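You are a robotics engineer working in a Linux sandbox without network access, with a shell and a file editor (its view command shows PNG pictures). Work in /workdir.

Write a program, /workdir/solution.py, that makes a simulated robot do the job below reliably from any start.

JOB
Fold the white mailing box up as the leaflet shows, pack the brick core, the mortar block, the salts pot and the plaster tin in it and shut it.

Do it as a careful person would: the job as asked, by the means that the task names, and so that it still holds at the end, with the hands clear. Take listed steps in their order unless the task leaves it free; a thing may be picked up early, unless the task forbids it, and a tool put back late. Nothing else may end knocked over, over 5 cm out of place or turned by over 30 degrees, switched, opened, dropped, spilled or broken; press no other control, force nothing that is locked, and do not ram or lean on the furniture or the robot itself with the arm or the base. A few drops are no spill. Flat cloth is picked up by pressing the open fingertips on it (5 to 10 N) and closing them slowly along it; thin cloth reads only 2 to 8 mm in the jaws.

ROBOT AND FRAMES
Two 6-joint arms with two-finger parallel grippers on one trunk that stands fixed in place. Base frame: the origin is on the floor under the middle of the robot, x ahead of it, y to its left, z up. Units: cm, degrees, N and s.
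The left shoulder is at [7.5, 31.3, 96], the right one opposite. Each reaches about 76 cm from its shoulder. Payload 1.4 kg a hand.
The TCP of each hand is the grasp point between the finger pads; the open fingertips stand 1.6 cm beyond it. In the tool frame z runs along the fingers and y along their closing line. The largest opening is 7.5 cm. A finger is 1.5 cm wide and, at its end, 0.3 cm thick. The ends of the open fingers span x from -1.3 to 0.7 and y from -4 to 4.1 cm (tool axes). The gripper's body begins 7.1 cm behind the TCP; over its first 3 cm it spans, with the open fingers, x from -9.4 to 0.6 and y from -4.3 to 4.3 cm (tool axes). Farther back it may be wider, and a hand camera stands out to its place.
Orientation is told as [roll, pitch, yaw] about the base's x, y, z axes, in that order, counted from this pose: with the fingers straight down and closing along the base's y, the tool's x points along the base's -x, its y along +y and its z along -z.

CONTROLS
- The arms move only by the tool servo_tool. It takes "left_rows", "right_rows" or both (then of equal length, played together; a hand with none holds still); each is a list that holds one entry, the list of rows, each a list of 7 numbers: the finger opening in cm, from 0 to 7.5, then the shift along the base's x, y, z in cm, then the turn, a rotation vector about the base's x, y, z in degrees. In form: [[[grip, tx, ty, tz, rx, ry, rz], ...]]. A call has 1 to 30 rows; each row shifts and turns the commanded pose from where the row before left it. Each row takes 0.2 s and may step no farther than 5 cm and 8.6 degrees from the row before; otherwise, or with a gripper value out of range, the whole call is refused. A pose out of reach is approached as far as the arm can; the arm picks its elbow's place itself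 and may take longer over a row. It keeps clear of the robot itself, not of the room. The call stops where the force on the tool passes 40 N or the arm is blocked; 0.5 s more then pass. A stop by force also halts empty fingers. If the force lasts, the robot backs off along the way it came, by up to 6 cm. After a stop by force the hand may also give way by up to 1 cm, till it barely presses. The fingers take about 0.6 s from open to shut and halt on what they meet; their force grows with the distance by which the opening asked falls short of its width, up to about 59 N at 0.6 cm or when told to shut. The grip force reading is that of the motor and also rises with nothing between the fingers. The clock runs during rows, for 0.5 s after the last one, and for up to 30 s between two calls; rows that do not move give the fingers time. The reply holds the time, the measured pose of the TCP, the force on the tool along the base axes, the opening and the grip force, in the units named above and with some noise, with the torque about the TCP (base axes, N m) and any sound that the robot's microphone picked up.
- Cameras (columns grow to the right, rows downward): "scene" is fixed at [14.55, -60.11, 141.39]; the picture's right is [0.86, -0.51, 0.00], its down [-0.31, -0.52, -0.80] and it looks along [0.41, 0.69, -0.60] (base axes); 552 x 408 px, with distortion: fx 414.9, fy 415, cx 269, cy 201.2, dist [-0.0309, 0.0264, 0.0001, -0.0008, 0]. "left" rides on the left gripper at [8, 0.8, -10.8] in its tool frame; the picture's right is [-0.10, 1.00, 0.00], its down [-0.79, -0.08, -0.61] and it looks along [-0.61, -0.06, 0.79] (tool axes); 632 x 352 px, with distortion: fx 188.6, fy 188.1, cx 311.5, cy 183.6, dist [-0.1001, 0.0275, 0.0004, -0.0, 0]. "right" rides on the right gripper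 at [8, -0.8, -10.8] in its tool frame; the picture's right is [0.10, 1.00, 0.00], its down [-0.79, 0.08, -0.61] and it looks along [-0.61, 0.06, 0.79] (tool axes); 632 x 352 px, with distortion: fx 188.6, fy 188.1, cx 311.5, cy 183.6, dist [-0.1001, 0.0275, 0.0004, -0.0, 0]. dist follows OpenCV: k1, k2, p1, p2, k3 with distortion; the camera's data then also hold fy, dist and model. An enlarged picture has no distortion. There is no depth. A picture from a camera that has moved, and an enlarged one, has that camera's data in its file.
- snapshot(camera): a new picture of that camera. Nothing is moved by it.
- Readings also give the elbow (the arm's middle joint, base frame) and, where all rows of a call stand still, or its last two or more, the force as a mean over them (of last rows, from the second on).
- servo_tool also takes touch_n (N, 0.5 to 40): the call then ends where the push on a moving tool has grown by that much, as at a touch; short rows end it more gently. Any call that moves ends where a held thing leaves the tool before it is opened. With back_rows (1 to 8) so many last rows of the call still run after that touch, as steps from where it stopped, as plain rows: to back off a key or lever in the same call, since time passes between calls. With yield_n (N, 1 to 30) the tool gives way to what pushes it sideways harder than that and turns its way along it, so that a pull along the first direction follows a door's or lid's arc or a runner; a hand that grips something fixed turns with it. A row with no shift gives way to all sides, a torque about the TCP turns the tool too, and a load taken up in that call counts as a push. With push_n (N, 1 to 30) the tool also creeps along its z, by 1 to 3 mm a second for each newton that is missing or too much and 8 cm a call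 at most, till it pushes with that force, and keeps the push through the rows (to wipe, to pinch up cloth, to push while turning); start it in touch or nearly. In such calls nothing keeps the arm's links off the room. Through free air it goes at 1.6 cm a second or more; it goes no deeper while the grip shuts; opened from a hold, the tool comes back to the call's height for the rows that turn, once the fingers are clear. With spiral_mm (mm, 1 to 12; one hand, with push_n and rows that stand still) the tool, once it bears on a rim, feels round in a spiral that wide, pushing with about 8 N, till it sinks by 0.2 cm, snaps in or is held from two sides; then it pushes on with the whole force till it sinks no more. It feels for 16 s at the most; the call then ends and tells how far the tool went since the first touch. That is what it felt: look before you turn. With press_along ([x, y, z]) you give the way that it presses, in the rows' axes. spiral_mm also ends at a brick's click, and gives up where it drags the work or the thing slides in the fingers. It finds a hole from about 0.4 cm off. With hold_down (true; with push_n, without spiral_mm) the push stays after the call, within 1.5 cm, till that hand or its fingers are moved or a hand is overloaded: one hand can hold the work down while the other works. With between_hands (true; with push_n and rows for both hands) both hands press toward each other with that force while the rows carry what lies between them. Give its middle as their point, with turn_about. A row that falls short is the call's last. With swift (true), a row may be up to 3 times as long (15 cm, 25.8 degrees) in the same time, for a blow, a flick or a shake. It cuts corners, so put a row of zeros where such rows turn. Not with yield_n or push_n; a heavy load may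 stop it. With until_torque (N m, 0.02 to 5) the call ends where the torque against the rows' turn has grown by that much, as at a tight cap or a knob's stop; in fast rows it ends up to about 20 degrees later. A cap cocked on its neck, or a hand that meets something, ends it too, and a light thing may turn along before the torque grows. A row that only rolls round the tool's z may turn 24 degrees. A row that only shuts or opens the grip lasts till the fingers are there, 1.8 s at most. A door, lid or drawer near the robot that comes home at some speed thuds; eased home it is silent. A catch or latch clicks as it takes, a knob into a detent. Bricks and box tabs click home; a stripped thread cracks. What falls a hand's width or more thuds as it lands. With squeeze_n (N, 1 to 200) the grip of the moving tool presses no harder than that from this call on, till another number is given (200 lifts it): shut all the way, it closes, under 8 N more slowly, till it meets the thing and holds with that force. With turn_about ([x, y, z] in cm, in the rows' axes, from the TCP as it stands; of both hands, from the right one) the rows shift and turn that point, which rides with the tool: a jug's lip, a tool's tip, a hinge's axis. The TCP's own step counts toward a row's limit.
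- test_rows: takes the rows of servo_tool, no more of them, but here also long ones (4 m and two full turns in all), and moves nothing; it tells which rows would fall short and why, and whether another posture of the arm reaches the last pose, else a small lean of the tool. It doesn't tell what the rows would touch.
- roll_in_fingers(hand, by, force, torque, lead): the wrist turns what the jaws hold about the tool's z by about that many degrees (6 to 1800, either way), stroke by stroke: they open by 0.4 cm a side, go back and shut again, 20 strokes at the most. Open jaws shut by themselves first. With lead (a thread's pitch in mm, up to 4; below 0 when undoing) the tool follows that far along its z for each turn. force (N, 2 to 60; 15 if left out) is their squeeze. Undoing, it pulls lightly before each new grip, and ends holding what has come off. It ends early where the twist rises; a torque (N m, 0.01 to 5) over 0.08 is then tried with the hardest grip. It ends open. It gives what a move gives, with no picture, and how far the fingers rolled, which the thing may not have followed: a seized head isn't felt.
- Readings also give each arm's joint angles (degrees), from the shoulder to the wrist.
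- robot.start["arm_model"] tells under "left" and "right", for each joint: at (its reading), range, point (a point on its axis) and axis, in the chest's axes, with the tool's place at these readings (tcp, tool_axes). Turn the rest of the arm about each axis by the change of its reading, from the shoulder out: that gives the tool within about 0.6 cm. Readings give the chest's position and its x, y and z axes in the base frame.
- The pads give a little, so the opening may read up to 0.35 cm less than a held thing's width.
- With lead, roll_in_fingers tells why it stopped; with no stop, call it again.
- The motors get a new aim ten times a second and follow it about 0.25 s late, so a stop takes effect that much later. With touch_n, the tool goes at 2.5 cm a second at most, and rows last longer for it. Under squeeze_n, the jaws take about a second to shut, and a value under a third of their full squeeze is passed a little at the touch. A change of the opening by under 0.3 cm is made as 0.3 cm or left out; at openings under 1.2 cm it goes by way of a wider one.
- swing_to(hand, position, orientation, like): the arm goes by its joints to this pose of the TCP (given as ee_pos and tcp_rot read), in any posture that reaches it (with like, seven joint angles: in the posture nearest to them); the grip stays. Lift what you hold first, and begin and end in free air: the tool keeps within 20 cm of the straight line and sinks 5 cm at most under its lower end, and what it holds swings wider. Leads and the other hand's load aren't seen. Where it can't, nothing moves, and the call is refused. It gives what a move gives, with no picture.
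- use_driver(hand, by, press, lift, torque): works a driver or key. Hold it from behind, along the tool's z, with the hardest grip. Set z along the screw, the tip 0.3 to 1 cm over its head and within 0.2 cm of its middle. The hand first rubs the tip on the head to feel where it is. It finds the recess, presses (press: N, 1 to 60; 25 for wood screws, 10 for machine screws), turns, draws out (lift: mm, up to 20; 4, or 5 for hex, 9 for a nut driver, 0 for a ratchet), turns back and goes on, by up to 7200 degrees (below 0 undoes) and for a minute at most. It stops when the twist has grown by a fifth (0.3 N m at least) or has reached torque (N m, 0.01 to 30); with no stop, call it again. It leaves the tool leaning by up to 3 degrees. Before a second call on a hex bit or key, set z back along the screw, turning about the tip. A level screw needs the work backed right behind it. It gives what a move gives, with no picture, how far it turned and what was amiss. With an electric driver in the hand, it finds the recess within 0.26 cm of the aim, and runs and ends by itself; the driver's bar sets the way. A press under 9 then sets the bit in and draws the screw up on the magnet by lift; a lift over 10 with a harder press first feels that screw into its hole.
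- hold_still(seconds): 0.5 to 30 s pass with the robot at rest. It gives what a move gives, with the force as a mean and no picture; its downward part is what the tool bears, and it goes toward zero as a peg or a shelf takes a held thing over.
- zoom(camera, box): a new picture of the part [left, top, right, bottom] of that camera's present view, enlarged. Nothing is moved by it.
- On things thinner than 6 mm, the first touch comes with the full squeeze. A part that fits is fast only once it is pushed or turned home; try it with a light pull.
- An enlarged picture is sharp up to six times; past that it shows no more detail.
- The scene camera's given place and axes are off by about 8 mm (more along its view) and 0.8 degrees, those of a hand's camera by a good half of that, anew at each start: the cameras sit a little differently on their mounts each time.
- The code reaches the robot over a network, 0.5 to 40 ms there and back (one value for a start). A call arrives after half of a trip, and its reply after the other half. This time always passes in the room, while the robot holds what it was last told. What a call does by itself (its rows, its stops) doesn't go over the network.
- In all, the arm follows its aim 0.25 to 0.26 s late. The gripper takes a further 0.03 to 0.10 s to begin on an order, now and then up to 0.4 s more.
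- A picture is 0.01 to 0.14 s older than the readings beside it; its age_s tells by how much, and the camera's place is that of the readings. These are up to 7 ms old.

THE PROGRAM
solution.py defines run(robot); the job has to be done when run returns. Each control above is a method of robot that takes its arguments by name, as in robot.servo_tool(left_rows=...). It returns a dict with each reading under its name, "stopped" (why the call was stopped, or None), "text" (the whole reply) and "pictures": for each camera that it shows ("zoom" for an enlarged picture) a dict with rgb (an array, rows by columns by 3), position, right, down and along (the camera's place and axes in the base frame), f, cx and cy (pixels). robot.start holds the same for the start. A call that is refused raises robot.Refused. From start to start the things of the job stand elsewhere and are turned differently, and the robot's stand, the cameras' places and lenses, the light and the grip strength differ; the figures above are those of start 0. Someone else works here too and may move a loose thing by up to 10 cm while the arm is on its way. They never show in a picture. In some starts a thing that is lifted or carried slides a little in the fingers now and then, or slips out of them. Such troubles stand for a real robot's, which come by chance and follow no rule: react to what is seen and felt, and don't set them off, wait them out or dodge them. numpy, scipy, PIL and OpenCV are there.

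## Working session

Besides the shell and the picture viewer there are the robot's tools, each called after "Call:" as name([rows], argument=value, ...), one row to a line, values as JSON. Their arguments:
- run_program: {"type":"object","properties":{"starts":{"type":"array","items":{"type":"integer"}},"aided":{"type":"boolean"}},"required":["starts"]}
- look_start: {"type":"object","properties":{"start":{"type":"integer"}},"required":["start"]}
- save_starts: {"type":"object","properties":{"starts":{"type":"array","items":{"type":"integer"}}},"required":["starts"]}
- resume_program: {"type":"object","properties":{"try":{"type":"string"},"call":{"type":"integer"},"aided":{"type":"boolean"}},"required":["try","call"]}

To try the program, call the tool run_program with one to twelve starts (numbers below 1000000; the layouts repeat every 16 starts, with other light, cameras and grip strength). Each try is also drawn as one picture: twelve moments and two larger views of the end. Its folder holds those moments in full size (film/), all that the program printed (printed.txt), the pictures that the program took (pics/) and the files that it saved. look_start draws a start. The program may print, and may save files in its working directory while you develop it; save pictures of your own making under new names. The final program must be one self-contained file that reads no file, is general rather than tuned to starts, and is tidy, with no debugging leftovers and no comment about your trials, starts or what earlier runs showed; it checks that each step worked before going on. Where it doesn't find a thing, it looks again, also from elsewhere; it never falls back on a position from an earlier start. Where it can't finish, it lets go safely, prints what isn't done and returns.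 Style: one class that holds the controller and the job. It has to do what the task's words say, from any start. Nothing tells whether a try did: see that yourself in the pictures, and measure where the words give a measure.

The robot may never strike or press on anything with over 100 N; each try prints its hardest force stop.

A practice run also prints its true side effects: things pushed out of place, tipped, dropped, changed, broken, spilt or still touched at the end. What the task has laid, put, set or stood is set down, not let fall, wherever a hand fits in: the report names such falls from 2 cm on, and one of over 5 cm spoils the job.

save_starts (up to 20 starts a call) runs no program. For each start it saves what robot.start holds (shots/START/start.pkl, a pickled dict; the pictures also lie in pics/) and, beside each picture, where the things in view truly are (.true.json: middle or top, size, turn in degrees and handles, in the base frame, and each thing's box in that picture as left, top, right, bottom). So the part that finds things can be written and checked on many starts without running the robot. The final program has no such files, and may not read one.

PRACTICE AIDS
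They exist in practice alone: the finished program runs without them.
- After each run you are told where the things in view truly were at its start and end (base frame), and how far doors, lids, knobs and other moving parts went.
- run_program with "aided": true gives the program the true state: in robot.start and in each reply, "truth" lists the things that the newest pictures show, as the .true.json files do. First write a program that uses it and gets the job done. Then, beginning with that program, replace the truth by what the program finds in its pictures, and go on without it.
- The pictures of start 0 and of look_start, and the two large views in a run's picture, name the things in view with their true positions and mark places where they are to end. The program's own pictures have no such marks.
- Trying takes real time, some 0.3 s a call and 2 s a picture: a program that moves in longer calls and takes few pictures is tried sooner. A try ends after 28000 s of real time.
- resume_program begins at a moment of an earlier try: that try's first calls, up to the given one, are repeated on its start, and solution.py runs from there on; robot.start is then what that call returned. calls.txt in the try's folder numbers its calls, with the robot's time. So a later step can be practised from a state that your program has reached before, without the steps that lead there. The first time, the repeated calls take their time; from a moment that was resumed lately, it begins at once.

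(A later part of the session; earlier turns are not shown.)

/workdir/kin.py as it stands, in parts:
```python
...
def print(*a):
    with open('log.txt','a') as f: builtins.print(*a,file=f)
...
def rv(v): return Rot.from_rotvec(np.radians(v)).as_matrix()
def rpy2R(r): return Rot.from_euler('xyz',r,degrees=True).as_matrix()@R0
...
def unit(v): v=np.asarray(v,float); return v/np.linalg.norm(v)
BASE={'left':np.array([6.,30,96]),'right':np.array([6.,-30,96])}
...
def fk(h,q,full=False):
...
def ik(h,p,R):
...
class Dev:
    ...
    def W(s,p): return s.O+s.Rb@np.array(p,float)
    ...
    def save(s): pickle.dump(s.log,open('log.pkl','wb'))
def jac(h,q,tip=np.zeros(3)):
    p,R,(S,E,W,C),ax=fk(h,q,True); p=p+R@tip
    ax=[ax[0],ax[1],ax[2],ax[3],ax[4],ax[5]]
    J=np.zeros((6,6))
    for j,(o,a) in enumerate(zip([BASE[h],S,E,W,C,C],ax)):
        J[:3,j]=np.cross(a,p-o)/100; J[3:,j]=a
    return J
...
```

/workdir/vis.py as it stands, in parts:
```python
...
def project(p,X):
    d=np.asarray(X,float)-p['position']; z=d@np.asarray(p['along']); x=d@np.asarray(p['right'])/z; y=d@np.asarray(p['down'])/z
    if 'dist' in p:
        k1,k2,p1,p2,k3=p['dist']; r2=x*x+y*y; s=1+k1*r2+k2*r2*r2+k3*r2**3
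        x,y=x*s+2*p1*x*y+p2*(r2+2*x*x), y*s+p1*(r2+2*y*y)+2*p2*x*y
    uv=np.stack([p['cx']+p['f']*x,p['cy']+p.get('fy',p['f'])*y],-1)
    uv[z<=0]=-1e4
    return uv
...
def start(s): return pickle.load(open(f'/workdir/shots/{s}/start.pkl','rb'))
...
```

Call:
run_program(starts=[4,7,12], aided=true)

```text
start 4: the program ran to its end; ended at 129 s after 117 calls; force stops 0; side effects: none; picture: runs/015_start4/film.png
truly, at the start (base frame, cm): white mailing box middle [38.9, 5.5, 74.1], turned -15.0 degrees; brick core middle [36.5, 40.1, 75.4], turned 109.0 degrees; white mailing box inside top [38.9, 5.7, 74.3], turned -15.0 degrees; mortar block middle [25.4, 44.5, 75.4], turned -167.0 degrees; salts pot middle [56.5, -30.1, 75.5], turned -125.0 degrees; plaster tin middle [38.5, -29.1, 75.3], turned -86.0 degrees; white mailing box left back ear middle [29.0, 18.7, 74.1], turned to 0.0 degrees (shut 90.0, open 0.0); white mailing box left lid wing middle [32.6, 28.5, 74.1], turned to 0.0 degrees (shut 90.0, open 0.0); white mailing box back wall middle [41.5, 15.6, 74.1], turned to -0.0 degrees (shut 90.0, open 0.0); white mailing box lid middle [44.0, 25.2, 74.1], turned to 0.0 degrees (shut 90.0, open 0.0); white mailing box left side middle [26.4, 8.7, 74.1], turned to 0.0 degrees (shut 90.0, open 0.0); white mailing box left front ear middle [23.8, -1.2, 74.1], turned to -0.0 degrees (shut 90.0, open 0.0); white mailing box wall top middle [35.5, -7.6, 74.1], turned to -0.0 degrees (shut 90.0, open 0.0); white mailing box inner wall middle [34.7, -10.5, 74.1], turned to -0.0 degrees (shut 90.0, open 0.0); white mailing box lid flap middle [46.4, 34.3, 74.1], turned to 0.0 degrees (shut 90.0, open 0.0); white mailing box front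 wall middle [36.3, -4.6, 74.1], turned to -0.0 degrees (shut 90.0, open 0.0)
truly, at the end (base frame, cm): white mailing box middle [38.9, 5.5, 74.1], turned -15.0 degrees; brick core middle [36.5, 40.1, 75.4], turned 109.0 degrees; white mailing box inside top [38.9, 5.7, 74.3], turned -15.0 degrees; mortar block middle [25.4, 44.5, 75.4], turned -167.0 degrees; salts pot middle [56.5, -30.1, 75.5], turned -125.0 degrees; plaster tin middle [38.5, -29.1, 75.3], turned -86.0 degrees; white mailing box left lid wing middle [32.6, 28.5, 74.1], turned to 0.0 degrees (shut 90.0, open 0.0); white mailing box lid flap middle [46.4, 34.3, 74.1], turned to 0.0 degrees (shut 90.0, open 0.0); white mailing box left back ear middle [29.0, 18.7, 74.1], turned to 0.0 degrees (shut 90.0, open 0.0); white mailing box lid middle [44.0, 25.2, 74.1], turned to 0.0 degrees (shut 90.0, open 0.0); white mailing box back wall middle [41.5, 15.6, 74.1], turned to -0.0 degrees (shut 90.0, open 0.0); white mailing box inner wall middle [34.7, -10.5, 74.1], turned to -0.0 degrees (shut 90.0, open 0.0); white mailing box left side middle [26.4, 8.7, 74.1], turned to 0.0 degrees (shut 90.0, open 0.0); white mailing box right lid wing middle [55.5, 22.5, 74.1], turned to 0.0 degrees (shut 90.0, open 0.0); white mailing box wall top middle [35.5, -7.6, 74.1], turned to -0.0 degrees (shut 90.0, open 0.0); white mailing box front wall middle [36.3, -4.6, 74.1], turned to -0.0 degrees (shut 90.0, open 0.0)
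truly, parts that move: white mailing box left back ear turns from 90 (shut) to 0 (open) degrees: 0 at the start, 0 to 0 on the way, 0 at the end; white mailing box left lid wing turns from 90 (shut) to 0 (open) degrees: 0 at the start, 0 to 0 on the way, 0 at the end; white mailing box back wall turns from 90 (shut) to 0 (open) degrees: -0 at the start, -0 to -0 on the way, -0 at the end; white mailing box lid turns from 90 (shut) to 0 (open) degrees: 0 at the start, 0 to 0 on the way, 0 at the end; white mailing box left side turns from 90 (shut) to 0 (open) degrees: 0 at the start, 0 to 0 on the way, 0 at the end; white mailing box left front ear turns from 90 (shut) to 0 (open) degrees: -0 at the start, -0 to -0 on the way, -0 at the end; white mailing box wall top turns from 90 (shut) to 0 (open) degrees: -0 at the start, -0 to -0 on the way, -0 at the end; white mailing box inner wall turns from 90 (shut) to 0 (open) degrees: -0 at the start, -0 to -0 on the way, -0 at the end

start 7: the program ran to its end; ended at 138 s after 117 calls; force stops 0; side effects: none; picture: runs/015_start7/film.png
truly, at the start (base frame, cm): white mailing box middle [39.1, 1.2, 74.1], turned -4.0 degrees; brick core middle [49.7, 40.2, 75.4], turned -180.0 degrees; white mailing box inside top [39.1, 1.4, 74.3], turned -4.0 degrees; mortar block middle [50.3, 50.4, 75.4], turned 10.0 degrees; salts pot middle [42.3, -36.2, 75.5], turned -155.0 degrees; plaster tin middle [35.8, -25.7, 75.3], turned 140.0 degrees; white mailing box left front ear middle [25.5, -8.1, 74.1], turned to -0.0 degrees (shut 90.0, open 0.0); white mailing box left side middle [26.2, 2.1, 74.1], turned to 0.0 degrees (shut 90.0, open 0.0); white mailing box front wall middle [38.3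, -9.2, 74.1], turned to -0.0 degrees (shut 90.0, open 0.0); white mailing box wall top middle [38.1, -12.3, 74.1], turned to -0.0 degrees (shut 90.0, open 0.0); white mailing box inner wall middle [37.9, -15.3, 74.1], turned to -0.0 degrees (shut 90.0, open 0.0); white mailing box left back ear middle [26.9, 12.3, 74.1], turned to 0.0 degrees (shut 90.0, open 0.0); white mailing box lid flap middle [41.2, 30.9, 74.1], turned to 0.0 degrees (shut 90.0, open 0.0); white mailing box back wall middle [39.8, 11.6, 74.1], turned to -0.0 degrees (shut 90.0, open 0.0); white mailing box right front ear middle [51.2, -9.9, 74.1], turned to -0.0 degrees (shut 90.0, open 0.0); white mailing box right side middle [52.0, 0.3, 74.1], turned to 0.0 degrees (shut 90.0, open 0.0)
truly, at the end (base frame, cm): white mailing box middle [39.1, 1.2, 74.1], turned -4.0 degrees; brick core middle [49.7, 40.2, 75.4], turned -180.0 degrees; white mailing box inside top [39.1, 1.4, 74.3], turned -4.0 degrees; mortar block middle [50.3, 50.4, 75.4], turned 10.0 degrees; salts pot middle [42.3, -36.2, 75.5], turned -155.0 degrees; plaster tin middle [35.8, -25.7, 75.3], turned 140.0 degrees; white mailing box lid flap middle [41.2, 30.9, 74.1], turned to 0.0 degrees (shut 90.0, open 0.0); white mailing box left lid wing middle [28.8, 22.6, 74.1], turned to 0.0 degrees (shut 90.0, open 0.0); white mailing box lid middle [40.5, 21.5, 74.1], turned to 0.0 degrees (shut 90.0, open 0.0); white mailing box inner wall middle [37.9, -15.3, 74.1], turned to -0.0 degrees (shut 90.0, open 0.0); white mailing box left back ear middle [26.9, 12.3, 74.1], turned to 0.0 degrees (shut 90.0, open 0.0); white mailing box wall top middle [38.1, -12.3, 74.1], turned to -0.0 degrees (shut 90.0, open 0.0); white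 mailing box back wall middle [39.8, 11.6, 74.1], turned to -0.0 degrees (shut 90.0, open 0.0); white mailing box right lid wing middle [52.3, 21.0, 74.1], turned to 0.0 degrees (shut 90.0, open 0.0); white mailing box front wall middle [38.3, -9.2, 74.1], turned to -0.0 degrees (shut 90.0, open 0.0); white mailing box left front ear middle [25.5, -8.1, 74.1], turned to -0.0 degrees (shut 90.0, open 0.0)
truly, parts that move: white mailing box left front ear turns from 90 (shut) to 0 (open) degrees: -0 at the start, -0 to -0 on the way, -0 at the end; white mailing box left side turns from 90 (shut) to 0 (open) degrees: 0 at the start, 0 to 0 on the way, 0 at the end; white mailing box front wall turns from 90 (shut) to 0 (open) degrees: -0 at the start, -0 to -0 on the way, -0 at the end; white mailing box wall top turns from 90 (shut) to 0 (open) degrees: -0 at the start, -0 to -0 on the way, -0 at the end; white mailing box inner wall turns from 90 (shut) to 0 (open) degrees: -0 at the start, -0 to -0 on the way, -0 at the end; white mailing box left back ear turns from 90 (shut) to 0 (open) degrees: 0 at the start, 0 to 0 on the way, 0 at the end; white mailing box lid flap turns from 90 (shut) to 0 (open) degrees: 0 at the start, 0 to 0 on the way, 0 at the end; white mailing box back wall turns from 90 (shut) to 0 (open) degrees: -0 at the start, -0 to -0 on the way, -0 at the end

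start 12: the program ran to its end; ended at 121 s after 117 calls; force stops 0; side effects: none; picture: runs/015_start12/film.png
truly, at the start (base frame, cm): white mailing box middle [44.7, -0.7, 74.1], turned 23.0 degrees; brick core middle [41.2, 47.7, 75.4], turned -167.0 degrees; white mailing box inside top [44.7, -0.5, 74.3], turned 23.0 degrees; mortar block middle [61.8, 45.7, 75.4], turned 29.0 degrees; salts pot middle [58.8, -26.2, 75.5], turned 160.0 degrees; plaster tin middle [33.2, -27.1, 75.3], turned -158.0 degrees; white mailing box left side middle [32.8, -5.7, 74.1], turned to 0.0 degrees (shut 90.0, open 0.0); white mailing box left front ear middle [36.8, -15.1, 74.1], turned to -0.0 degrees (shut 90.0, open 0.0); white mailing box left back ear middle [28.9, 3.8, 74.1], turned to 0.0 degrees (shut 90.0, open 0.0); white mailing box front wall middle [48.8, -10.3, 74.1], turned to -0.0 degrees (shut 90.0, open 0.0); white mailing box wall top middle [50.0, -13.1, 74.1], turned to -0.0 degrees (shut 90.0, open 0.0); white mailing box left lid wing middle [25.9, 13.8, 74.1], turned to 0.0 degrees (shut 90.0, open 0.0); white mailing box lid middle [36.9, 18.1, 74.1], turned to 0.0 degrees (shut 90.0, open 0.0); white mailing box inner wall middle [51.1, -15.9, 74.1], turned to -0.0 degrees (shut 90.0, open 0.0); white mailing box lid flap middle [33.2, 26.8, 74.1], turned to 0.0 degrees (shut 90.0, open 0.0); white mailing box back wall middle [40.7, 9.0, 74.1], turned to -0.0 degrees (shut 90.0, open 0.0)
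truly, at the end (base frame, cm): white mailing box middle [44.7, -0.7, 74.1], turned 23.0 degrees; brick core middle [41.2, 47.7, 75.4], turned -167.0 degrees; white mailing box inside top [44.7, -0.5, 74.3], turned 23.0 degrees; mortar block middle [61.8, 45.7, 75.4], turned 29.0 degrees; salts pot middle [58.8, -26.2, 75.5], turned 160.0 degrees; plaster tin middle [33.2, -27.1, 75.3], turned -158.0 degrees; white mailing box lid flap middle [33.2, 26.8, 74.1], turned to 0.0 degrees (shut 90.0, open 0.0); white mailing box lid middle [36.9, 18.1, 74.1], turned to 0.0 degrees (shut 90.0, open 0.0); white mailing box right lid wing middle [47.6, 23.0, 74.1], turned to 0.0 degrees (shut 90.0, open 0.0); white mailing box left front ear middle [36.8, -15.1, 74.1], turned to -0.0 degrees (shut 90.0, open 0.0); white mailing box left lid wing middle [25.9, 13.8, 74.1], turned to 0.0 degrees (shut 90.0, open 0.0); white mailing box back wall middle [40.7, 9.0, 74.1], turned to -0.0 degrees (shut 90.0, open 0.0); white mailing box inner wall middle [51.1, -15.9, 74.1], turned to -0.0 degrees (shut 90.0, open 0.0); white mailing box left side middle [32.8, -5.7, 74.1], turned to 0.0 degrees (shut 90.0, open 0.0); white mailing box wall top middle [50.0, -13.1, 74.1], turned to -0.0 degrees (shut 90.0, open 0.0); white mailing box right back ear middle [52.7, 13.8, 74.1], turned to 0.0 degrees (shut 90.0, open 0.0)
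truly, parts that move: white mailing box left side turns from 90 (shut) to 0 (open) degrees: 0 at the start, 0 to 0 on the way, 0 at the end; white mailing box left front ear turns from 90 (shut) to 0 (open) degrees: -0 at the start, -0 to -0 on the way, -0 at the end; white mailing box left back ear turns from 90 (shut) to 0 (open) degrees: 0 at the start, 0 to 0 on the way, 0 at the end; white mailing box front wall turns from 90 (shut) to 0 (open) degrees: -0 at the start, -0 to -0 on the way, -0 at the end; white mailing box wall top turns from 90 (shut) to 0 (open) degrees: -0 at the start, -0 to -0 on the way, -0 at the end; white mailing box left lid wing turns from 90 (shut) to 0 (open) degrees: 0 at the start, 0 to 0 on the way, 0 at the end; white mailing box lid turns from 90 (shut) to 0 (open) degrees: 0 at the start, 0 to 0 on the way, 0 at the end; white mailing box inner wall turns from 90 (shut) to 0 (open) degrees: -0 at the start, -0 to -0 on the way, -0 at the end
```

```bash
cd /workdir && cat > fr.py <<'EOF'
import pickle,numpy as np
from kin import *
from PIL import Image, ImageDraw
np.set_printoptions(linewidth=200,suppress=True,precision=2)
im=Image.new('RGB',(1500,750),'white'); d=ImageDraw.Draw(im)
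for si,s in enumerate((4,7,12)):
    out,T,sc=pickle.load(open(f'runs/015_start{s}/cal.pkl','rb'))
    for h in('left','right'):
        Q=[];prev=None
        for hh,c,r,pic in out:
            if hh!=h or pic is not None: continue
            if 'reach' in r['text']: print(s,h,r['text'][-150:])
            qc=ik(h,*c)[0]; q=ik(h,np.array(r[h+'_ee_pos']),rpy2R(r[h+'_tcp_rot']))[0]
            if prev is not None: Q.append((qc-prev,qc-q,qc))
            prev=q
        Q=np.array(Q); o=[]
        for j in range(6):
            m=np.abs(Q[:,0,j])>1.5; sg=np.sign(Q[m,0,j]); A=np.c_[np.ones(m.sum()),sg]; c=np.linalg.lstsq(A,Q[m,1,j],rcond=None)[0]; o.append(f'{c[0]:5.2f}±{c[1]:.2f}({np.std(Q[m,1,j]-A@c):.2f})')
            for a,e in zip(Q[:,0,j],Q[:,1,j]):
                x=j*250+125+np.arcsinh(a)*22; y=si*250+125-e*70; d.ellipse([x-2,y-2,x+2,y+2],fill='red' if h=='left' else 'blue')
            d.line([j*250,si*250+125,j*250+250,si*250+125],fill='gray'); d.line([j*250+125,0,j*250+125,750],fill='gray')
        print(s,h[0],*o)
im.save('/tmp/a.png')
EOF
python3 fr.py
```

```text
4 l -0.01±0.30(0.17) -0.04±0.81(0.27)  0.01±0.54(0.44) -0.10±0.42(0.21)  0.18±0.41(0.32)  0.11±0.46(0.26)
4 r  0.05±0.28(0.11)  0.05±0.80(0.56) -0.07±0.59(0.76) -0.13±0.47(0.56)  0.08±0.52(0.15)  0.27±0.37(0.17)
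7 l  0.05±0.35(0.21) -0.17±0.75(0.35)  0.36±0.53(0.37) -0.11±0.49(0.35) -0.02±0.43(0.25)  0.09±0.40(0.41)
7 r -0.07±0.30(0.18) -0.08±0.69(0.39)  0.23±0.44(0.49) -0.35±0.40(0.39) -0.03±0.37(0.28) -0.09±0.40(0.18)
12 l -0.01±0.33(0.17) -0.08±0.83(0.37)  0.12±0.52(0.61) -0.21±0.41(0.43)  0.04±0.31(0.25)  0.12±0.31(0.19)
12 r -0.26±0.36(0.19)  0.15±0.86(0.41) -0.33±0.86(0.48)  0.10±0.53(0.28) -0.09±0.52(0.28) -0.35±0.35(0.27)
```

View /tmp/a.png

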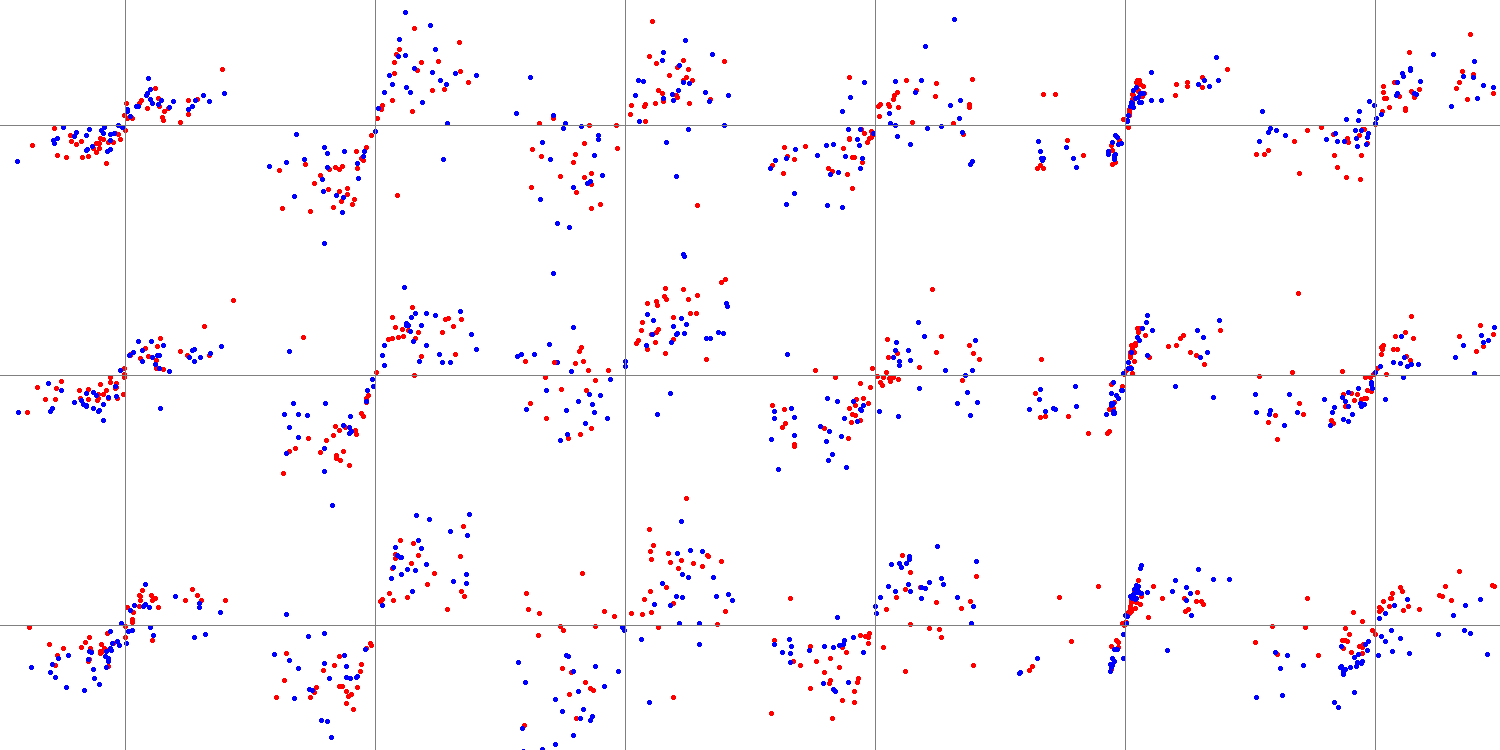

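```bash
cd /workdir && cat > ov.py <<'EOF'
import pickle,numpy as np,cv2,vis
from kin import *
from PIL import Image
H=[(0,-19.1),(3.85,-19.1),(4.1,-19.4),(7.1,-19.4),(7.35,-19.1),(9.55,-19.1),(9.85,-13.3),(10.25,-13.3),(10.25,-7.6),(10.5,-7.6),(10.5,-13.3),(14.4,-13.3),(15.4,-11.3),(15.4,-7.4),(15.62,-7.4),(15.62,7.3),(15.42,7.3),(15.42,11.3),(14.45,13.3),(10.5,13.3),(10.5,7.3),(10.15,7.3),(10.15,13.1),(9.75,13.15),(9.75,13.8),(10.6,14),(11.5,14.55),(12.5,15.65),(13.5,17.15),(14.35,18.95),(14.35,25.05),(9.8,26.85),(9.8,27.5),(9.2,27.55),(8.05,32.25),(0,32.25)]
O=np.array(H+[(-a,b) for a,b in H[::-1]])
def dense(O,st=.4):
    P=[];T=[]
    for a,b in zip(O[:-1],O[1:]):
        n=int(np.linalg.norm(b-a)/st)
        for k in range(n): P.append(a+(b-a)*(k+.5)/n); T.append(unit(b-a))
    return np.array(P),np.array(T)
if __name__=='__main__':
  ims=[]
  for s in(4,12):
    out,T,sc=pickle.load(open(f'runs/015_start{s}/cal.pkl','rb'))
    pics=[o[3] for o in out if o[3] is not None]
    for p in pics[1::9]:
        p={k:(np.array(v) if isinstance(v,list) else v) for k,v in p.items()}
        P,_=dense(O); X=np.c_[P,np.full(len(P),.28)]@rv([0,0,T['yaw']]).T+[*T['centre'][:2],74]
        im=p['rgb'].copy()
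        for x,y in vis.project(p,X):
            if 0<=x<632 and 0<=y<352: im[int(y),int(x)]=(255,0,0); 
        ims.append(im)
  Image.fromarray(np.vstack([np.hstack(ims[i:i+2]) for i in range(0,6,2)])).save('/tmp/a.png')
EOF
python3 ov.py
```

```text
(no output)
```

View /tmp/a.png

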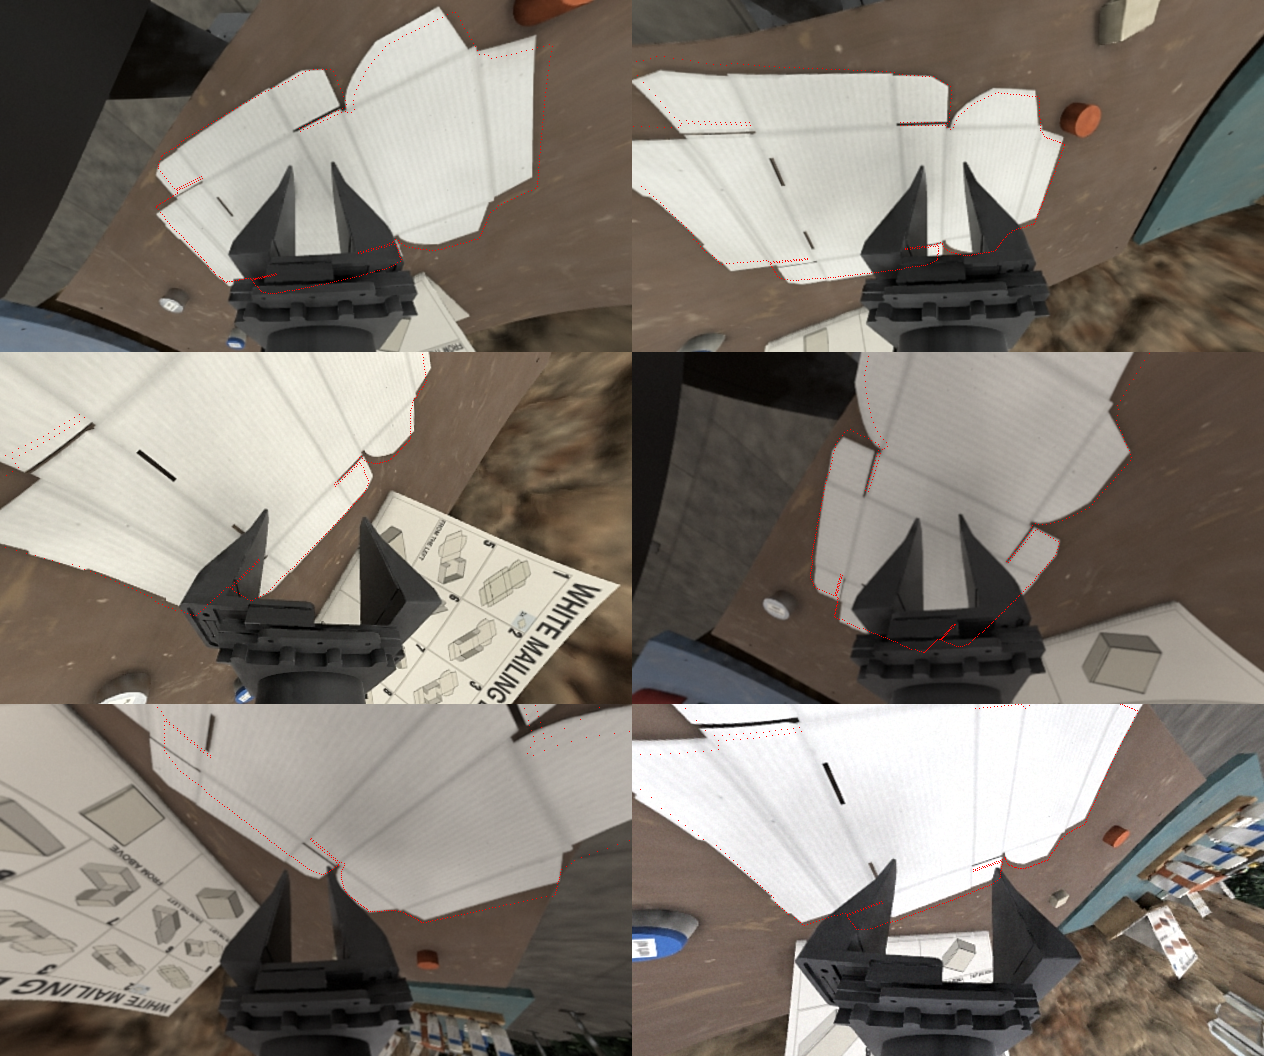

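```bash
cd /workdir && cat > fitcam.py <<'EOF'
import pickle,numpy as np,cv2,vis,sys
from kin import *
from ov import O,dense
from scipy.ndimage import map_coordinates
np.set_printoptions(linewidth=200,suppress=True,precision=2)
P2,T2=dense(O,.3)
def handmask(p,pos,R,g):
    m=np.zeros(p['rgb'].shape[:2],np.uint8)
    for sg in(1,-1):
        V=[(x,sg*(g/2+y),z) for x,y,z in((.7,0,1.7),(-.7,0,1.7),(.7,.4,1.7),(-.7,.4,1.7),(.8,0,-7),(.8,2.7,-6),(-6,0,-4),(-6,2.5,-4))]
        cv2.fillConvexPoly(m,cv2.convexHull(np.int32(vis.project(p,np.array(V)@R.T+pos))),1)
    V=[(x,y,z) for x in(.8,-9) for y in(-5.3,5.3) for z in(-6,-10)]
    cv2.fillConvexPoly(m,cv2.convexHull(np.int32(vis.project(p,np.array(V)@R.T+pos))),1)
    return cv2.dilate(m,np.ones((13,13),np.uint8))
def fit(p,X,Tn,mask,piv):
    G=cv2.GaussianBlur(np.log(p['rgb'].astype(np.float32).min(2)+20),(0,0),.8); Hh,W=G.shape
    def mv(x,X): return (X-piv)@rv(x[3:]).T+piv+x[:3]
    def pr(x,X):
        Y=mv(x,X); uv=vis.project(p,Y); d=Y-p['position']; uv[d@p['along']<.42*np.linalg.norm(d,axis=1)]=-1e4; return uv
    x=np.zeros(6)
    for rg in(30,30,22,22,15,15,10,7,5,3,3,3):
        uv=pr(x,X); t=pr(x,X+.05*Tn)-uv; t/=np.linalg.norm(t,axis=1)[:,None]+1e-9; n=np.c_[-t[:,1],t[:,0]]
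        s=np.arange(-rg,rg+.1,.5); S=uv[:,None]+s[None,:,None]*n[:,None]
        val=map_coordinates(G,[S[...,1],S[...,0]],order=1,cval=np.nan); bad=map_coordinates(mask,[S[...,1],S[...,0]],order=0,cval=1)
        g=(val[:,:-2]-val[:,2:]); g[(bad[:,:-2]+bad[:,2:])>0]=0; g=np.nan_to_num(g)
        k=(g*np.exp(-.5*(s[1:-1]/rg)**2)).argmax(1); i=np.arange(len(k)); ok=(g[i,k]>.06)&(k>0)&(k<g.shape[1]-1); k=np.clip(k,1,g.shape[1]-2)
        a,b,c=g[i,k-1],g[i,k],g[i,k+1]; d=s[k+1]+.25*(a-c)/(a-2*b+c-1e-9); d=np.clip(d,-rg,rg)
        J=np.stack([((pr(x+1e-3*np.eye(6)[j],X)-uv)*n).sum(1)/1e-3 for j in range(6)],1)[ok]; d=d[ok]; dx=np.zeros(6)
        for _ in range(6):
            w=1/(1+((d-J@dx)/(rg/5))**2); Pm=np.diag([1,1,1,.05,.05,.05])*rg**2/10; A=J.T@(J*w[:,None])+Pm; dx=np.linalg.solve(A,J.T@(w*d)-Pm@x)
        x=x+dx
    return x,ok.sum(),np.median(np.abs(d)),np.sqrt(np.diag(np.linalg.inv(A)))
if __name__=='__main__':
  ALL={}
  for s in(4,7,12):
    out,T,sc=pickle.load(open(f'runs/015_start{s}/cal.pkl','rb'))
    Rb=rv([0,0,T['yaw']]); X=np.c_[P2,np.full(len(P2),.28)]@Rb.T+[*T['centre'][:2],74]; Tn=np.c_[T2,np.zeros(len(T2))]@Rb.T
    for h,c,r,p in out:
        if p is None: continue
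        p={k:(np.array(v) if isinstance(v,list) else v) for k,v in p.items()}; pos=np.array(r[h+'_ee_pos']); R=rpy2R(r[h+'_tcp_rot'])
        x,n,md,sd=fit(p,X,Tn,handmask(p,pos,R,r[h+'_finger_gap']),pos)
        Rt=rv(x[3:]).T; e=np.r_[-Rt@x[:3],-x[3:]]; q=ik(h,pos,R)[0]
        ALL.setdefault((s,h),[]).append((q,e,n,md,sd,R))
        if s==12: print(s,h[0],n,round(md,2),'base',e,'tool',np.r_[R.T@e[:3],R.T@e[3:]],'sd',sd[:3].max().round(2))
  pickle.dump(ALL,open('/tmp/camfit.pkl','wb'))
EOF
python3 fitcam.py
```

```text
Traceback (most recent call last):
  File "/workdir/fitcam.py", line 40, in <module>
    p={k:(np.array(v) if isinstance(v,list) else v) for k,v in p.items()}; pos=np.array(r[h+'_ee_pos']); R=rpy2R(r[h+'_tcp_rot'])
                                                                                        ~^^^^^^^^^^^^^
KeyError: 'left_ee_pos'
```

```bash
cd /workdir && sed -i 's/        if p is None: continue/        if p is None: last=r; continue\n        r=last/' fitcam.py && python3 fitcam.py
```

```text
12 l 410 0.24 base [ 0.16  0.82 -0.2   1.44  1.38 -3.12] tool [0.3  0.79 0.15 0.43 1.73 3.24] sd 0.03
12 l 342 0.33 base [ 0.5   0.66 -0.13 -0.34  1.17 -2.85] tool [-0.06  0.83  0.07  0.36  0.96  2.93] sd 0.05
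12 l 354 0.15 base [ 0.27  0.83 -0.89  2.63  0.21 -3.12] tool [ 0.08  1.14  0.51 -1.29  1.78  3.45] sd 0.06
12 l 465 0.18 base [-0.01  0.6  -0.28  1.37  1.79 -3.37] tool [ 0.14  0.61  0.23 -0.34  2.05  3.48] sd 0.04
12 l 324 0.2 base [ 0.45  0.98 -0.34  2.24  1.99 -3.04] tool [ 0.19  1.02  0.47 -0.09  2.31  3.59] sd 0.06
12 l 313 0.17 base [ 0.4  -0.19 -0.18  0.44 -0.7  -3.17] tool [ 0.17  0.35  0.26  0.7  -0.24  3.19] sd 0.05
12 l 280 0.33 base [ 1.    0.15 -0.39 -0.02  0.78 -3.07] tool [0.33 1.02 0.17 0.81 0.51 3.02] sd 0.08
12 l 400 0.27 base [ 0.54 -0.14 -0.33  0.12  0.43 -3.3 ] tool [0.1  0.57 0.28 0.77 0.17 3.24] sd 0.04
12 l 363 0.23 base [ 0.64  0.22 -0.39  0.98  1.52 -3.36] tool [0.44 0.46 0.45 1.38 0.11 3.55] sd 0.04
12 l 402 0.26 base [ 0.35  0.38 -0.2   1.3   1.6  -3.51] tool [0.1  0.47 0.28 0.86 1.37 3.74] sd 0.08
12 l 306 0.19 base [-0.51  0.43 -0.64  0.99  2.65 -3.46] tool [-0.1   0.81  0.44 -2.02  1.23  3.8 ] sd 0.04
12 l 278 0.29 base [ 0.6   0.54 -0.18  0.    2.24 -2.64] tool [-0.16  0.78  0.21  0.87  1.55  2.97] sd 0.09
12 l 299 0.16 base [ 0.8   0.43 -0.69 -0.15 -0.69 -2.42] tool [-0.11  1.13  0.12 -0.08  0.84  2.37] sd 0.09
12 l 272 0.28 base [ 0.57  0.51 -0.48  0.09  0.63 -3.35] tool [-0.17  0.86  0.22  0.12  1.55  3.04] sd 0.06
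12 r 371 0.14 base [ 0.31  0.44 -0.22  1.08 -2.23 -0.73] tool [-0.53  0.02  0.24  1.   -2.35  0.4 ] sd 0.04
12 r 363 0.15 base [ 0.25  0.1   0.04  1.25 -1.51 -0.43] tool [-0.24  0.11  0.02 -1.3  -1.52  0.11] sd 0.07
12 r 334 0.24 base [-0.07 -0.12  0.14  1.02 -1.72 -0.  ] tool [-0.01 -0.08 -0.18 -1.89 -0.49 -0.43] sd 0.05
12 r 322 0.13 base [ 0.18  0.05  0.22  0.88 -1.95 -0.15] tool [-0.16  0.19 -0.14 -1.57 -1.43 -0.33] sd 0.07
12 r 335 0.15 base [ 0.19 -0.31  0.08  0.82 -2.01 -0.39] tool [-0.33 -0.07 -0.16 -1.92 -1.05 -0.3 ] sd 0.06
12 r 338 0.11 base [ 0.26  0.14 -0.03  1.1  -1.66 -0.46] tool [-0.28  0.07  0.07 -0.77 -1.88 -0.23] sd 0.07
12 r 352 0.16 base [-0.18 -0.35 -0.06  1.03 -1.88 -0.14] tool [-0.32 -0.2  -0.11 -1.67  0.87 -1.03] sd 0.07
12 r 215 0.13 base [ 0.16  0.   -0.27  1.87 -2.38 -0.78] tool [-0.06  0.17  0.25 -2.26 -0.82  1.99] sd 0.07
12 r 290 0.25 base [-0.11 -0.29 -0.33  1.23 -1.72 -0.38] tool [-0.35 -0.21  0.19 -2.    0.39 -0.68] sd 0.07
12 r 419 0.14 base [-0.08  0.69 -0.38  2.21 -1.32 -0.71] tool [-0.58  0.53  0.11  0.01 -1.92  1.85] sd 0.06
12 r 300 0.19 base [ 0.07  0.67 -0.48  1.84 -2.17 -0.51] tool [-0.59  0.52  0.27  0.27 -2.5   1.42] sd 0.02
12 r 545 0.12 base [ 0.2   0.3   0.39  1.28 -1.81 -0.01] tool [-0.38  0.32 -0.2  -0.86 -2.04 -0.16] sd 0.03
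12 r 374 0.15 base [ 0.3   0.44 -0.55  2.13 -1.96 -0.77] tool [-0.41  0.52  0.39 -1.56 -2.03  1.56] sd 0.04
12 r 289 0.15 base [ 0.19  0.31  0.21  1.37 -1.84 -0.13] tool [-0.25  0.3  -0.14 -1.23 -1.81  0.69] sd 0.06
```

```bash
cd /workdir && cat > fitkin.py <<'EOF'
import pickle,numpy as np
from kin import *
from scipy.optimize import least_squares
np.set_printoptions(linewidth=220,suppress=True,precision=2)
A=pickle.load(open('/tmp/camfit.pkl','rb'))
def J6(h,q):
    J=jac(h,q); J[:3]*=100*np.pi/180; return J
def cross(v): return np.array([[0,-v[2],v[1]],[v[2],0,-v[0]],[-v[1],v[0],0]])
def feats(h,q,R,names):
    p,R,(S,E,W,C),ax=fk(h,q,True); J=J6(h,q); F=[];pr=[]
    k=np.pi/180
    if 'off' in names: F.append(J); pr+=[3]*6
    if 'mount' in names:
        c=R@[8,0,-10.8]; F.append(np.block([[R,cross(c)@R*k],[0*R,R]])); pr+=[.4]*3+[.5]*3
    if 'base' in names: F.append(np.block([[np.eye(3),-cross(p-BASE[h])*k],[0*R,np.eye(3)]])); pr+=[.5]*3+[.5]*3
    if 'flex' in names:
        tq=[sum(m*np.cross(c-o,[0,0,-1])@ax[1] for m,c in ms)/10 for o,ms in((S,[(1.4,(S+E)/2),(1,(E+W)/2),(.8,C),(.7,(C+p)/2)]),(E,[(1,(E+W)/2),(.8,C),(.7,(C+p)/2)]),(W,[(.8,C),(.7,(C+p)/2)]))]
        t5=.7*np.cross((p-C)/2,[0,0,-1])@ax[4]/10
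        F.append(J[:,1:5]*np.r_[tq,t5]); pr+=[.5,.5,2,2]
    if 'sign' in names:
        t5=np.cross((p-C),[0,0,-1])@ax[4]; t4=np.cross((p-W),[0,0,-1])@ax[3]
        F.append(J[:,3:5]*np.tanh(np.r_[t4,t5]/3)); pr+=[1,1]
    if 'gain' in names: F.append(J*(q-[0,40,60,60,0,0])/57); pr+=[1]*6
    if 'harm' in names: F.append(J*np.sin(2*q*k)); F.append(J*np.cos(2*q*k)); pr+=[.7]*12
    if 'tool' in names: F.append(np.block([[R,0*R],[0*R,R]])); pr+=[.5]*3+[3]*3
    return np.hstack(F),np.array(pr)
for names in (['tool'],['off','mount'],['off','mount','base'],['off','mount','flex'],['off','mount','gain'],['off','mount','sign'],['off','mount','flex','base'],['off','mount','flex','gain','sign']):
    print(names)
    for (s,h),L in A.items():
        L=[l for l in L if l[3]<.4 and l[2]>150]; W=np.array([10,10,10,4,4,4.])
        F=np.array([feats(h,l[0],l[5],names)[0] for l in L]); pr=feats(h,L[0][0],L[0][5],names)[1]; Y=np.array([l[1] for l in L])
        def sol(m):
            M=(F[m]*W[:,None]).reshape(-1,len(pr)); return np.linalg.solve(M.T@M+np.diag(1/pr**2),M.T@(Y[m]*W).ravel())
        loo=np.array([Y[i]-F[i]@sol(np.arange(len(L))!=i) for i in range(len(L))]); x=sol(np.ones(len(L),bool))
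        print('  ',s,h[0],len(L),np.sqrt((loo**2).mean(0)),x if names in(['off','mount','flex'],) else '')
EOF
python3 fitkin.py
```

```text
['tool']
   4 l 14 [0.17 0.21 0.16 0.78 0.82 0.28] 
   4 r 14 [0.15 0.16 0.21 1.39 1.57 0.59] 
   7 l 14 [0.32 0.27 0.22 1.99 1.57 0.58] 
   7 r 14 [0.26 0.27 0.1  1.17 0.68 0.23] 
   12 l 14 [0.24 0.23 0.14 0.69 1.03 0.4 ] 
   12 r 14 [0.22 0.19 0.24 1.11 1.19 0.71] 
['off', 'mount']
   4 l 14 [0.11 0.2  0.12 0.33 0.41 0.24] 
   4 r 14 [0.11 0.12 0.15 0.3  0.28 0.21] 
   7 l 14 [0.21 0.23 0.18 0.31 0.23 0.29] 
   7 r 14 [0.18 0.14 0.11 0.25 0.31 0.23] 
   12 l 14 [0.15 0.18 0.12 0.28 0.31 0.26] 
   12 r 14 [0.22 0.23 0.18 0.26 0.26 0.25] 
['off', 'mount', 'base']
   4 l 14 [0.1  0.13 0.06 0.29 0.34 0.25] 
   4 r 14 [0.09 0.13 0.07 0.26 0.19 0.18] 
   7 l 14 [0.15 0.1  0.05 0.2  0.22 0.28] 
   7 r 14 [0.11 0.1  0.05 0.23 0.31 0.18] 
   12 l 14 [0.12 0.12 0.09 0.26 0.32 0.23] 
   12 r 14 [0.1  0.13 0.08 0.24 0.17 0.17] 
['off', 'mount', 'flex']
   4 l 14 [0.1  0.18 0.11 0.23 0.22 0.24] [-0.5  -0.62 -1.48 -0.1   1.42  2.    0.16  0.03 -0.26 -0.14  0.29  0.05  0.1   0.3   0.72  0.67]
   4 r 14 [0.11 0.11 0.13 0.31 0.25 0.2 ] [ 0.86 -1.54  0.3  -0.99 -2.46  3.09  0.13 -0.29 -0.28 -0.14 -0.04  0.18  0.11  0.13  0.37  0.88]
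   7 l 14 [0.18 0.21 0.12 0.28 0.32 0.3 ] [-0.59  2.43 -4.22  1.49  3.3  -0.22 -0.15  0.02 -0.05  0.25  0.57 -0.01 -0.09  0.52  0.23 -0.15]
   7 r 14 [0.14 0.13 0.11 0.25 0.22 0.24] [ 0.01  0.74 -0.44  0.74 -1.26 -1.67  0.44 -0.02 -0.37 -0.78  0.15 -0.04 -0.01 -0.09  0.89  0.21]
   12 l 14 [0.14 0.19 0.12 0.26 0.24 0.27] [ 0.59  1.66 -1.21  0.99 -0.69  3.83 -0.11  0.24 -0.19 -0.32  0.57  0.03 -0.04  0.01  0.59  0.91]
   12 r 14 [0.2  0.2  0.13 0.27 0.31 0.21] [ 0.13 -3.05  2.81 -3.9   0.54  0.6  -0.31 -0.06 -0.1   0.17  0.06  0.04  0.13  0.1   0.12  0.96]
['off', 'mount', 'gain']
   4 l 14 [0.11 0.14 0.15 0.28 0.29 0.27] 
   4 r 14 [0.11 0.12 0.13 0.32 0.26 0.21] 
   7 l 14 [0.12 0.11 0.13 0.29 0.29 0.36] 
   7 r 14 [0.11 0.11 0.11 0.25 0.2  0.26] 
   12 l 14 [0.11 0.15 0.11 0.26 0.24 0.28] 
   12 r 14 [0.11 0.15 0.13 0.26 0.33 0.24] 
['off', 'mount', 'sign']
   4 l 14 [0.1  0.19 0.14 0.29 0.34 0.24] 
   4 r 14 [0.12 0.12 0.15 0.3  0.28 0.21] 
   7 l 14 [0.19 0.21 0.18 0.26 0.3  0.3 ] 
   7 r 14 [0.14 0.13 0.1  0.27 0.19 0.23] 
   12 l 14 [0.14 0.19 0.11 0.3  0.23 0.27] 
   12 r 14 [0.22 0.23 0.18 0.21 0.28 0.24] 
['off', 'mount', 'flex', 'base']
   4 l 14 [0.1  0.12 0.06 0.15 0.21 0.23] 
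   4 r 14 [0.1  0.11 0.07 0.18 0.16 0.18] 
   7 l 14 [0.13 0.11 0.06 0.18 0.21 0.27] 
   7 r 14 [0.11 0.1  0.06 0.13 0.18 0.18] 
   12 l 14 [0.11 0.13 0.08 0.18 0.22 0.24] 
   12 r 14 [0.09 0.13 0.06 0.17 0.16 0.17] 
['off', 'mount', 'flex', 'gain', 'sign']
   4 l 14 [0.11 0.15 0.12 0.26 0.23 0.26] 
   4 r 14 [0.12 0.11 0.14 0.33 0.29 0.22] 
   7 l 14 [0.11 0.13 0.11 0.28 0.31 0.34] 
   7 r 14 [0.1  0.1  0.11 0.28 0.21 0.25] 
   12 l 14 [0.11 0.16 0.12 0.26 0.24 0.28] 
   12 r 14 [0.1  0.15 0.13 0.26 0.32 0.25] 
```

```bash
cd /workdir && python3 - <<'EOF'
s=open('fitkin.py').read()
s=s.replace("    if 'flex' in names:","    if 'bt' in names: F.append(np.eye(6)[:,:3]); pr+=[2]*3\n    if 'yaw' in names: F.append(np.r_[np.cross([0,0,k],p-[40,0,0]),0,0,1][:,None]); pr+=[.3]\n    if 'tt' in names: F.append(np.vstack([R,0*R])); pr+=[1]*3\n    if 'flex' in names:")
a=s.index("for names in (");b=s.index("    print(names)")
s=s[:a]+"for names in (['off','mount','bt'],['off','mount','bt','flex','yaw'],['off','mount','bt','flex','yaw','sign','gain']):\n"+s[b:]
s=s.replace("x if names in(['off','mount','flex'],) else ''","x[[0,1,2,3,4,5,12,13,14,16,17,18,19]] if len(names)==5 else ''")
open('fitkin.py','w').write(s)
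EOF
python3 fitkin.py
```

```text
['off', 'mount', 'bt']
   4 l 14 [0.12 0.17 0.14 0.36 0.39 0.25] 
   4 r 14 [0.09 0.13 0.12 0.26 0.21 0.18] 
   7 l 14 [0.15 0.13 0.12 0.28 0.24 0.26] 
   7 r 14 [0.1  0.11 0.1  0.23 0.3  0.24] 
   12 l 14 [0.12 0.14 0.11 0.29 0.31 0.26] 
   12 r 14 [0.1  0.13 0.09 0.24 0.18 0.21] 
['off', 'mount', 'bt', 'flex', 'yaw']
   4 l 14 [0.12 0.14 0.12 0.23 0.24 0.24] [-0.68 -1.78  0.24 -0.92  1.41  1.83  0.42 -0.13  0.21  0.15  0.27  0.73  1.06]
   4 r 14 [0.1  0.11 0.14 0.22 0.18 0.18] [ 0.09 -0.55 -0.5  -0.71 -2.32  2.39 -0.59  0.27  0.    0.06  0.11  0.53  0.5 ]
   7 l 14 [0.12 0.13 0.11 0.27 0.22 0.27] [-0.29 -0.19 -1.49  0.45  3.38  0.06  0.48 -0.72  0.09  0.02  0.52  0.15  0.65]
   7 r 14 [0.1  0.12 0.11 0.19 0.21 0.24] [ 0.16 -0.73  1.29  0.   -1.25 -1.53  0.49  0.21  0.17  0.05 -0.09  0.77  0.71]
   12 l 14 [0.11 0.15 0.11 0.24 0.24 0.27] [ 0.65 -0.85  1.33  0.15 -0.67  3.9   0.55 -0.47  0.23  0.06 -0.02  0.69  1.52]
   12 r 14 [0.09 0.14 0.09 0.17 0.18 0.2 ] [ 0.07 -0.6   0.45 -2.61  0.48  0.53 -0.88 -0.37 -0.01  0.05 -0.06  0.64  0.66]
['off', 'mount', 'bt', 'flex', 'yaw', 'sign', 'gain']
   4 l 14 [0.12 0.14 0.12 0.27 0.25 0.26] 
   4 r 14 [0.11 0.1  0.14 0.22 0.2  0.19] 
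   7 l 14 [0.11 0.13 0.12 0.26 0.24 0.27] 
   7 r 14 [0.08 0.1  0.11 0.24 0.21 0.24] 
   12 l 14 [0.11 0.15 0.11 0.25 0.23 0.27] 
   12 r 14 [0.06 0.13 0.09 0.19 0.17 0.2 ] 
```

```bash
cd /workdir
cat > wr.py <<'EOF'
import pickle,numpy as np,vis
from kin import *
np.set_printoptions(linewidth=200,suppress=True,precision=2)
for s in(4,12):
  out,T,sc=pickle.load(open(f'runs/015_start{s}/cal.pkl','rb'))
  for h in BASE:
    X=[];Y=[];E=[]
    for hh,c,r,pic in out:
        if hh!=h or pic is not None: continue
        qc=ik(h,*c)[0]; q=ik(h,np.array(r[h+'_ee_pos']),rpy2R(r[h+'_tcp_rot']))[0]
        X.append(np.radians(qc-q)); Y.append(-jac(h,q).T@np.r_[r[h+'_wrist_force'],r[h+'_torque']]); E.append(np.r_[q,np.delete(r[h+'_joint angles'],2)])
    X=np.array(X);Y=np.array(Y);E=np.array(E); o=[]
    for j in range(6):
        k,b=np.polyfit(Y[:,j],X[:,j],1); o.append(f'K{1/k:.0f} b{np.degrees(b):.2f} s{np.degrees(np.std(X[:,j]-k*Y[:,j]-b)):.2f}|')
    print(s,h[0],*o); print('    ',[np.polyfit(E[:,j],E[:,6+j],1) for j in range(6)],np.std(np.abs(E[:,:6])-np.abs(E[:,6:]),0))
for s in(0,5): st=vis.start(s); print(str(st['arm_model']['left'])[:1100]); print(st['chest position'])
print([k for k in st if k not in('pictures','arm_model')])
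EOF
python3 wr.py
```

```text
4 l K267 b-0.02 s0.28| K-101 b-0.18 s0.68| K235 b-0.00 s0.47| K-397 b-0.01 s0.38| K65 b0.17 s0.40| K62 b0.07 s0.45|
     [array([-1.  ,  0.01]), array([1.  , 0.01]), array([ 1.  , -0.09]), array([1.  , 0.03]), array([ 1., 90.]), array([-1., -0.])] [ 0.04  0.05  0.06  0.06 14.92  0.05]
4 r K794 b0.06 s0.28| K-83 b0.06 s0.69| K186 b-0.05 s0.69| K-283 b-0.11 s0.55| K97 b0.08 s0.42| K3667 b0.22 s0.37|
     [array([1.  , 0.02]), array([1., 0.]), array([ 1.  , -0.01]), array([1.  , 0.02]), array([-1.  , 90.01]), array([1., 0.])] [ 0.04  0.05  0.07  0.06 16.33  0.05]
12 l K393 b-0.05 s0.34| K-94 b-0.24 s0.69| K223 b0.32 s0.56| K-335 b-0.32 s0.49| K1500 b0.15 s0.32| K141 b0.09 s0.33|
     [array([-1.  ,  0.03]), array([1.  , 0.03]), array([ 1., -0.]), array([1.  , 0.04]), array([ 1., 90.]), array([-1.  ,  0.01])] [ 0.03  0.04  0.07  0.06 19.44  0.04]
12 r K983 b-0.25 s0.37| K-74 b-0.05 s0.61| K166 b-0.26 s0.51| K-228 b0.09 s0.38| K131 b0.12 s0.48| K968 b-0.38 s0.37|
     [array([1.  , 0.03]), array([ 1.  , -0.01]), array([ 1.  , -0.13]), array([ 1.  , -0.03]), array([-1., 90.]), array([1.  , 0.01])] [ 0.04  0.05  0.08  0.07 21.91  0.04]
{'at': [-41.26, 3.79, 0.0, 99.13, 76.65, 90.57, -41.1], 'range': [[-148.0, 173.0], [-88.0, 118.0], [0.0, 0.0], [2.0, 175.0], [-88.0, 88.0], [2.0, 178.0], [-118.0, 118.0]], 'point': [[6.0, 30.0, -4.09], [7.51, 31.32, 0.0], [7.51, 31.32, 0.0], [8.82, 32.47, 26.34], [27.78, 49.1, 26.71], [30.79, 51.75, 19.34], [27.81, 49.18, 15.78]], 'axis': [[0.0, 0.0, -1.0], [-0.6595, 0.7517, 0.0], [0.0, 0.0, 0.0], [-0.6595, 0.7517, 0.0], [-0.6595, 0.7517, 0.0], [0.7517, 0.6595, 0.0076], [0.0008, -0.0125, 0.9999]], 'slides': [False, False, False, False, False, False, False], 'tcp': [23.4, 49.34, 2.69], 'tool_axes': [[-1.0, -0.0029, 0.0007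], [-0.0029, 0.9999, 0.0125], [-0.0008, 0.0125, -0.9999]]}
[0.01, 0.0, 95.99]
{'at': [17.08, 14.78, 0.0, 94.08, 71.61, 90.46, 17.01], 'range': [[-148.0, 173.0], [-88.0, 118.0], [0.0, 0.0], [2.0, 175.0], [-88.0, 88.0], [2.0, 178.0], [-118.0, 118.0]], 'point': [[6.0, 30.0, -4.09], [7.91, 29.41, 0.0], [7.91, 29.41, 0.0], [14.35, 27.43, 25.53], [38.37, 20.05, 23.28], [42.08, 18.91, 15.85], [38.29, 20.11, 12.35]], 'axis': [[0.0, 0.0, -1.0], [0.2937, 0.9559, 0.0], [0.0, 0.0, 0.0], [0.2937, 0.9559, 0.0], [0.2937, 0.9559, 0.0], [0.9559, -0.2937, -0.0083], [0.0055, -0.0101, 0.9999]], 'slides': [False, False, False, False, False, False, False], 'tcp': [33.82, 20.25, -0.72], 'tool_axes': [[-1.0, 0.0012, 0.0056], [0.0013, 0.9999, 0.0101], [-0.0055, 0.0101, -0.9999]]}
[0.01, 0.01, 95.98]
['stopped', 'text', 'clock', 'left_ee_pos', 'left_tcp_rot', 'left_wrist_force', 'left_torque', 'left_finger_gap', 'left_grip_force', 'left_joint angles', 'left_elbow', 'right_ee_pos', 'right_tcp_rot', 'right_wrist_force', 'right_torque', 'right_finger_gap', 'right_grip_force', 'right_joint angles', 'right_elbow', 'chest position', 'chest axes']
```

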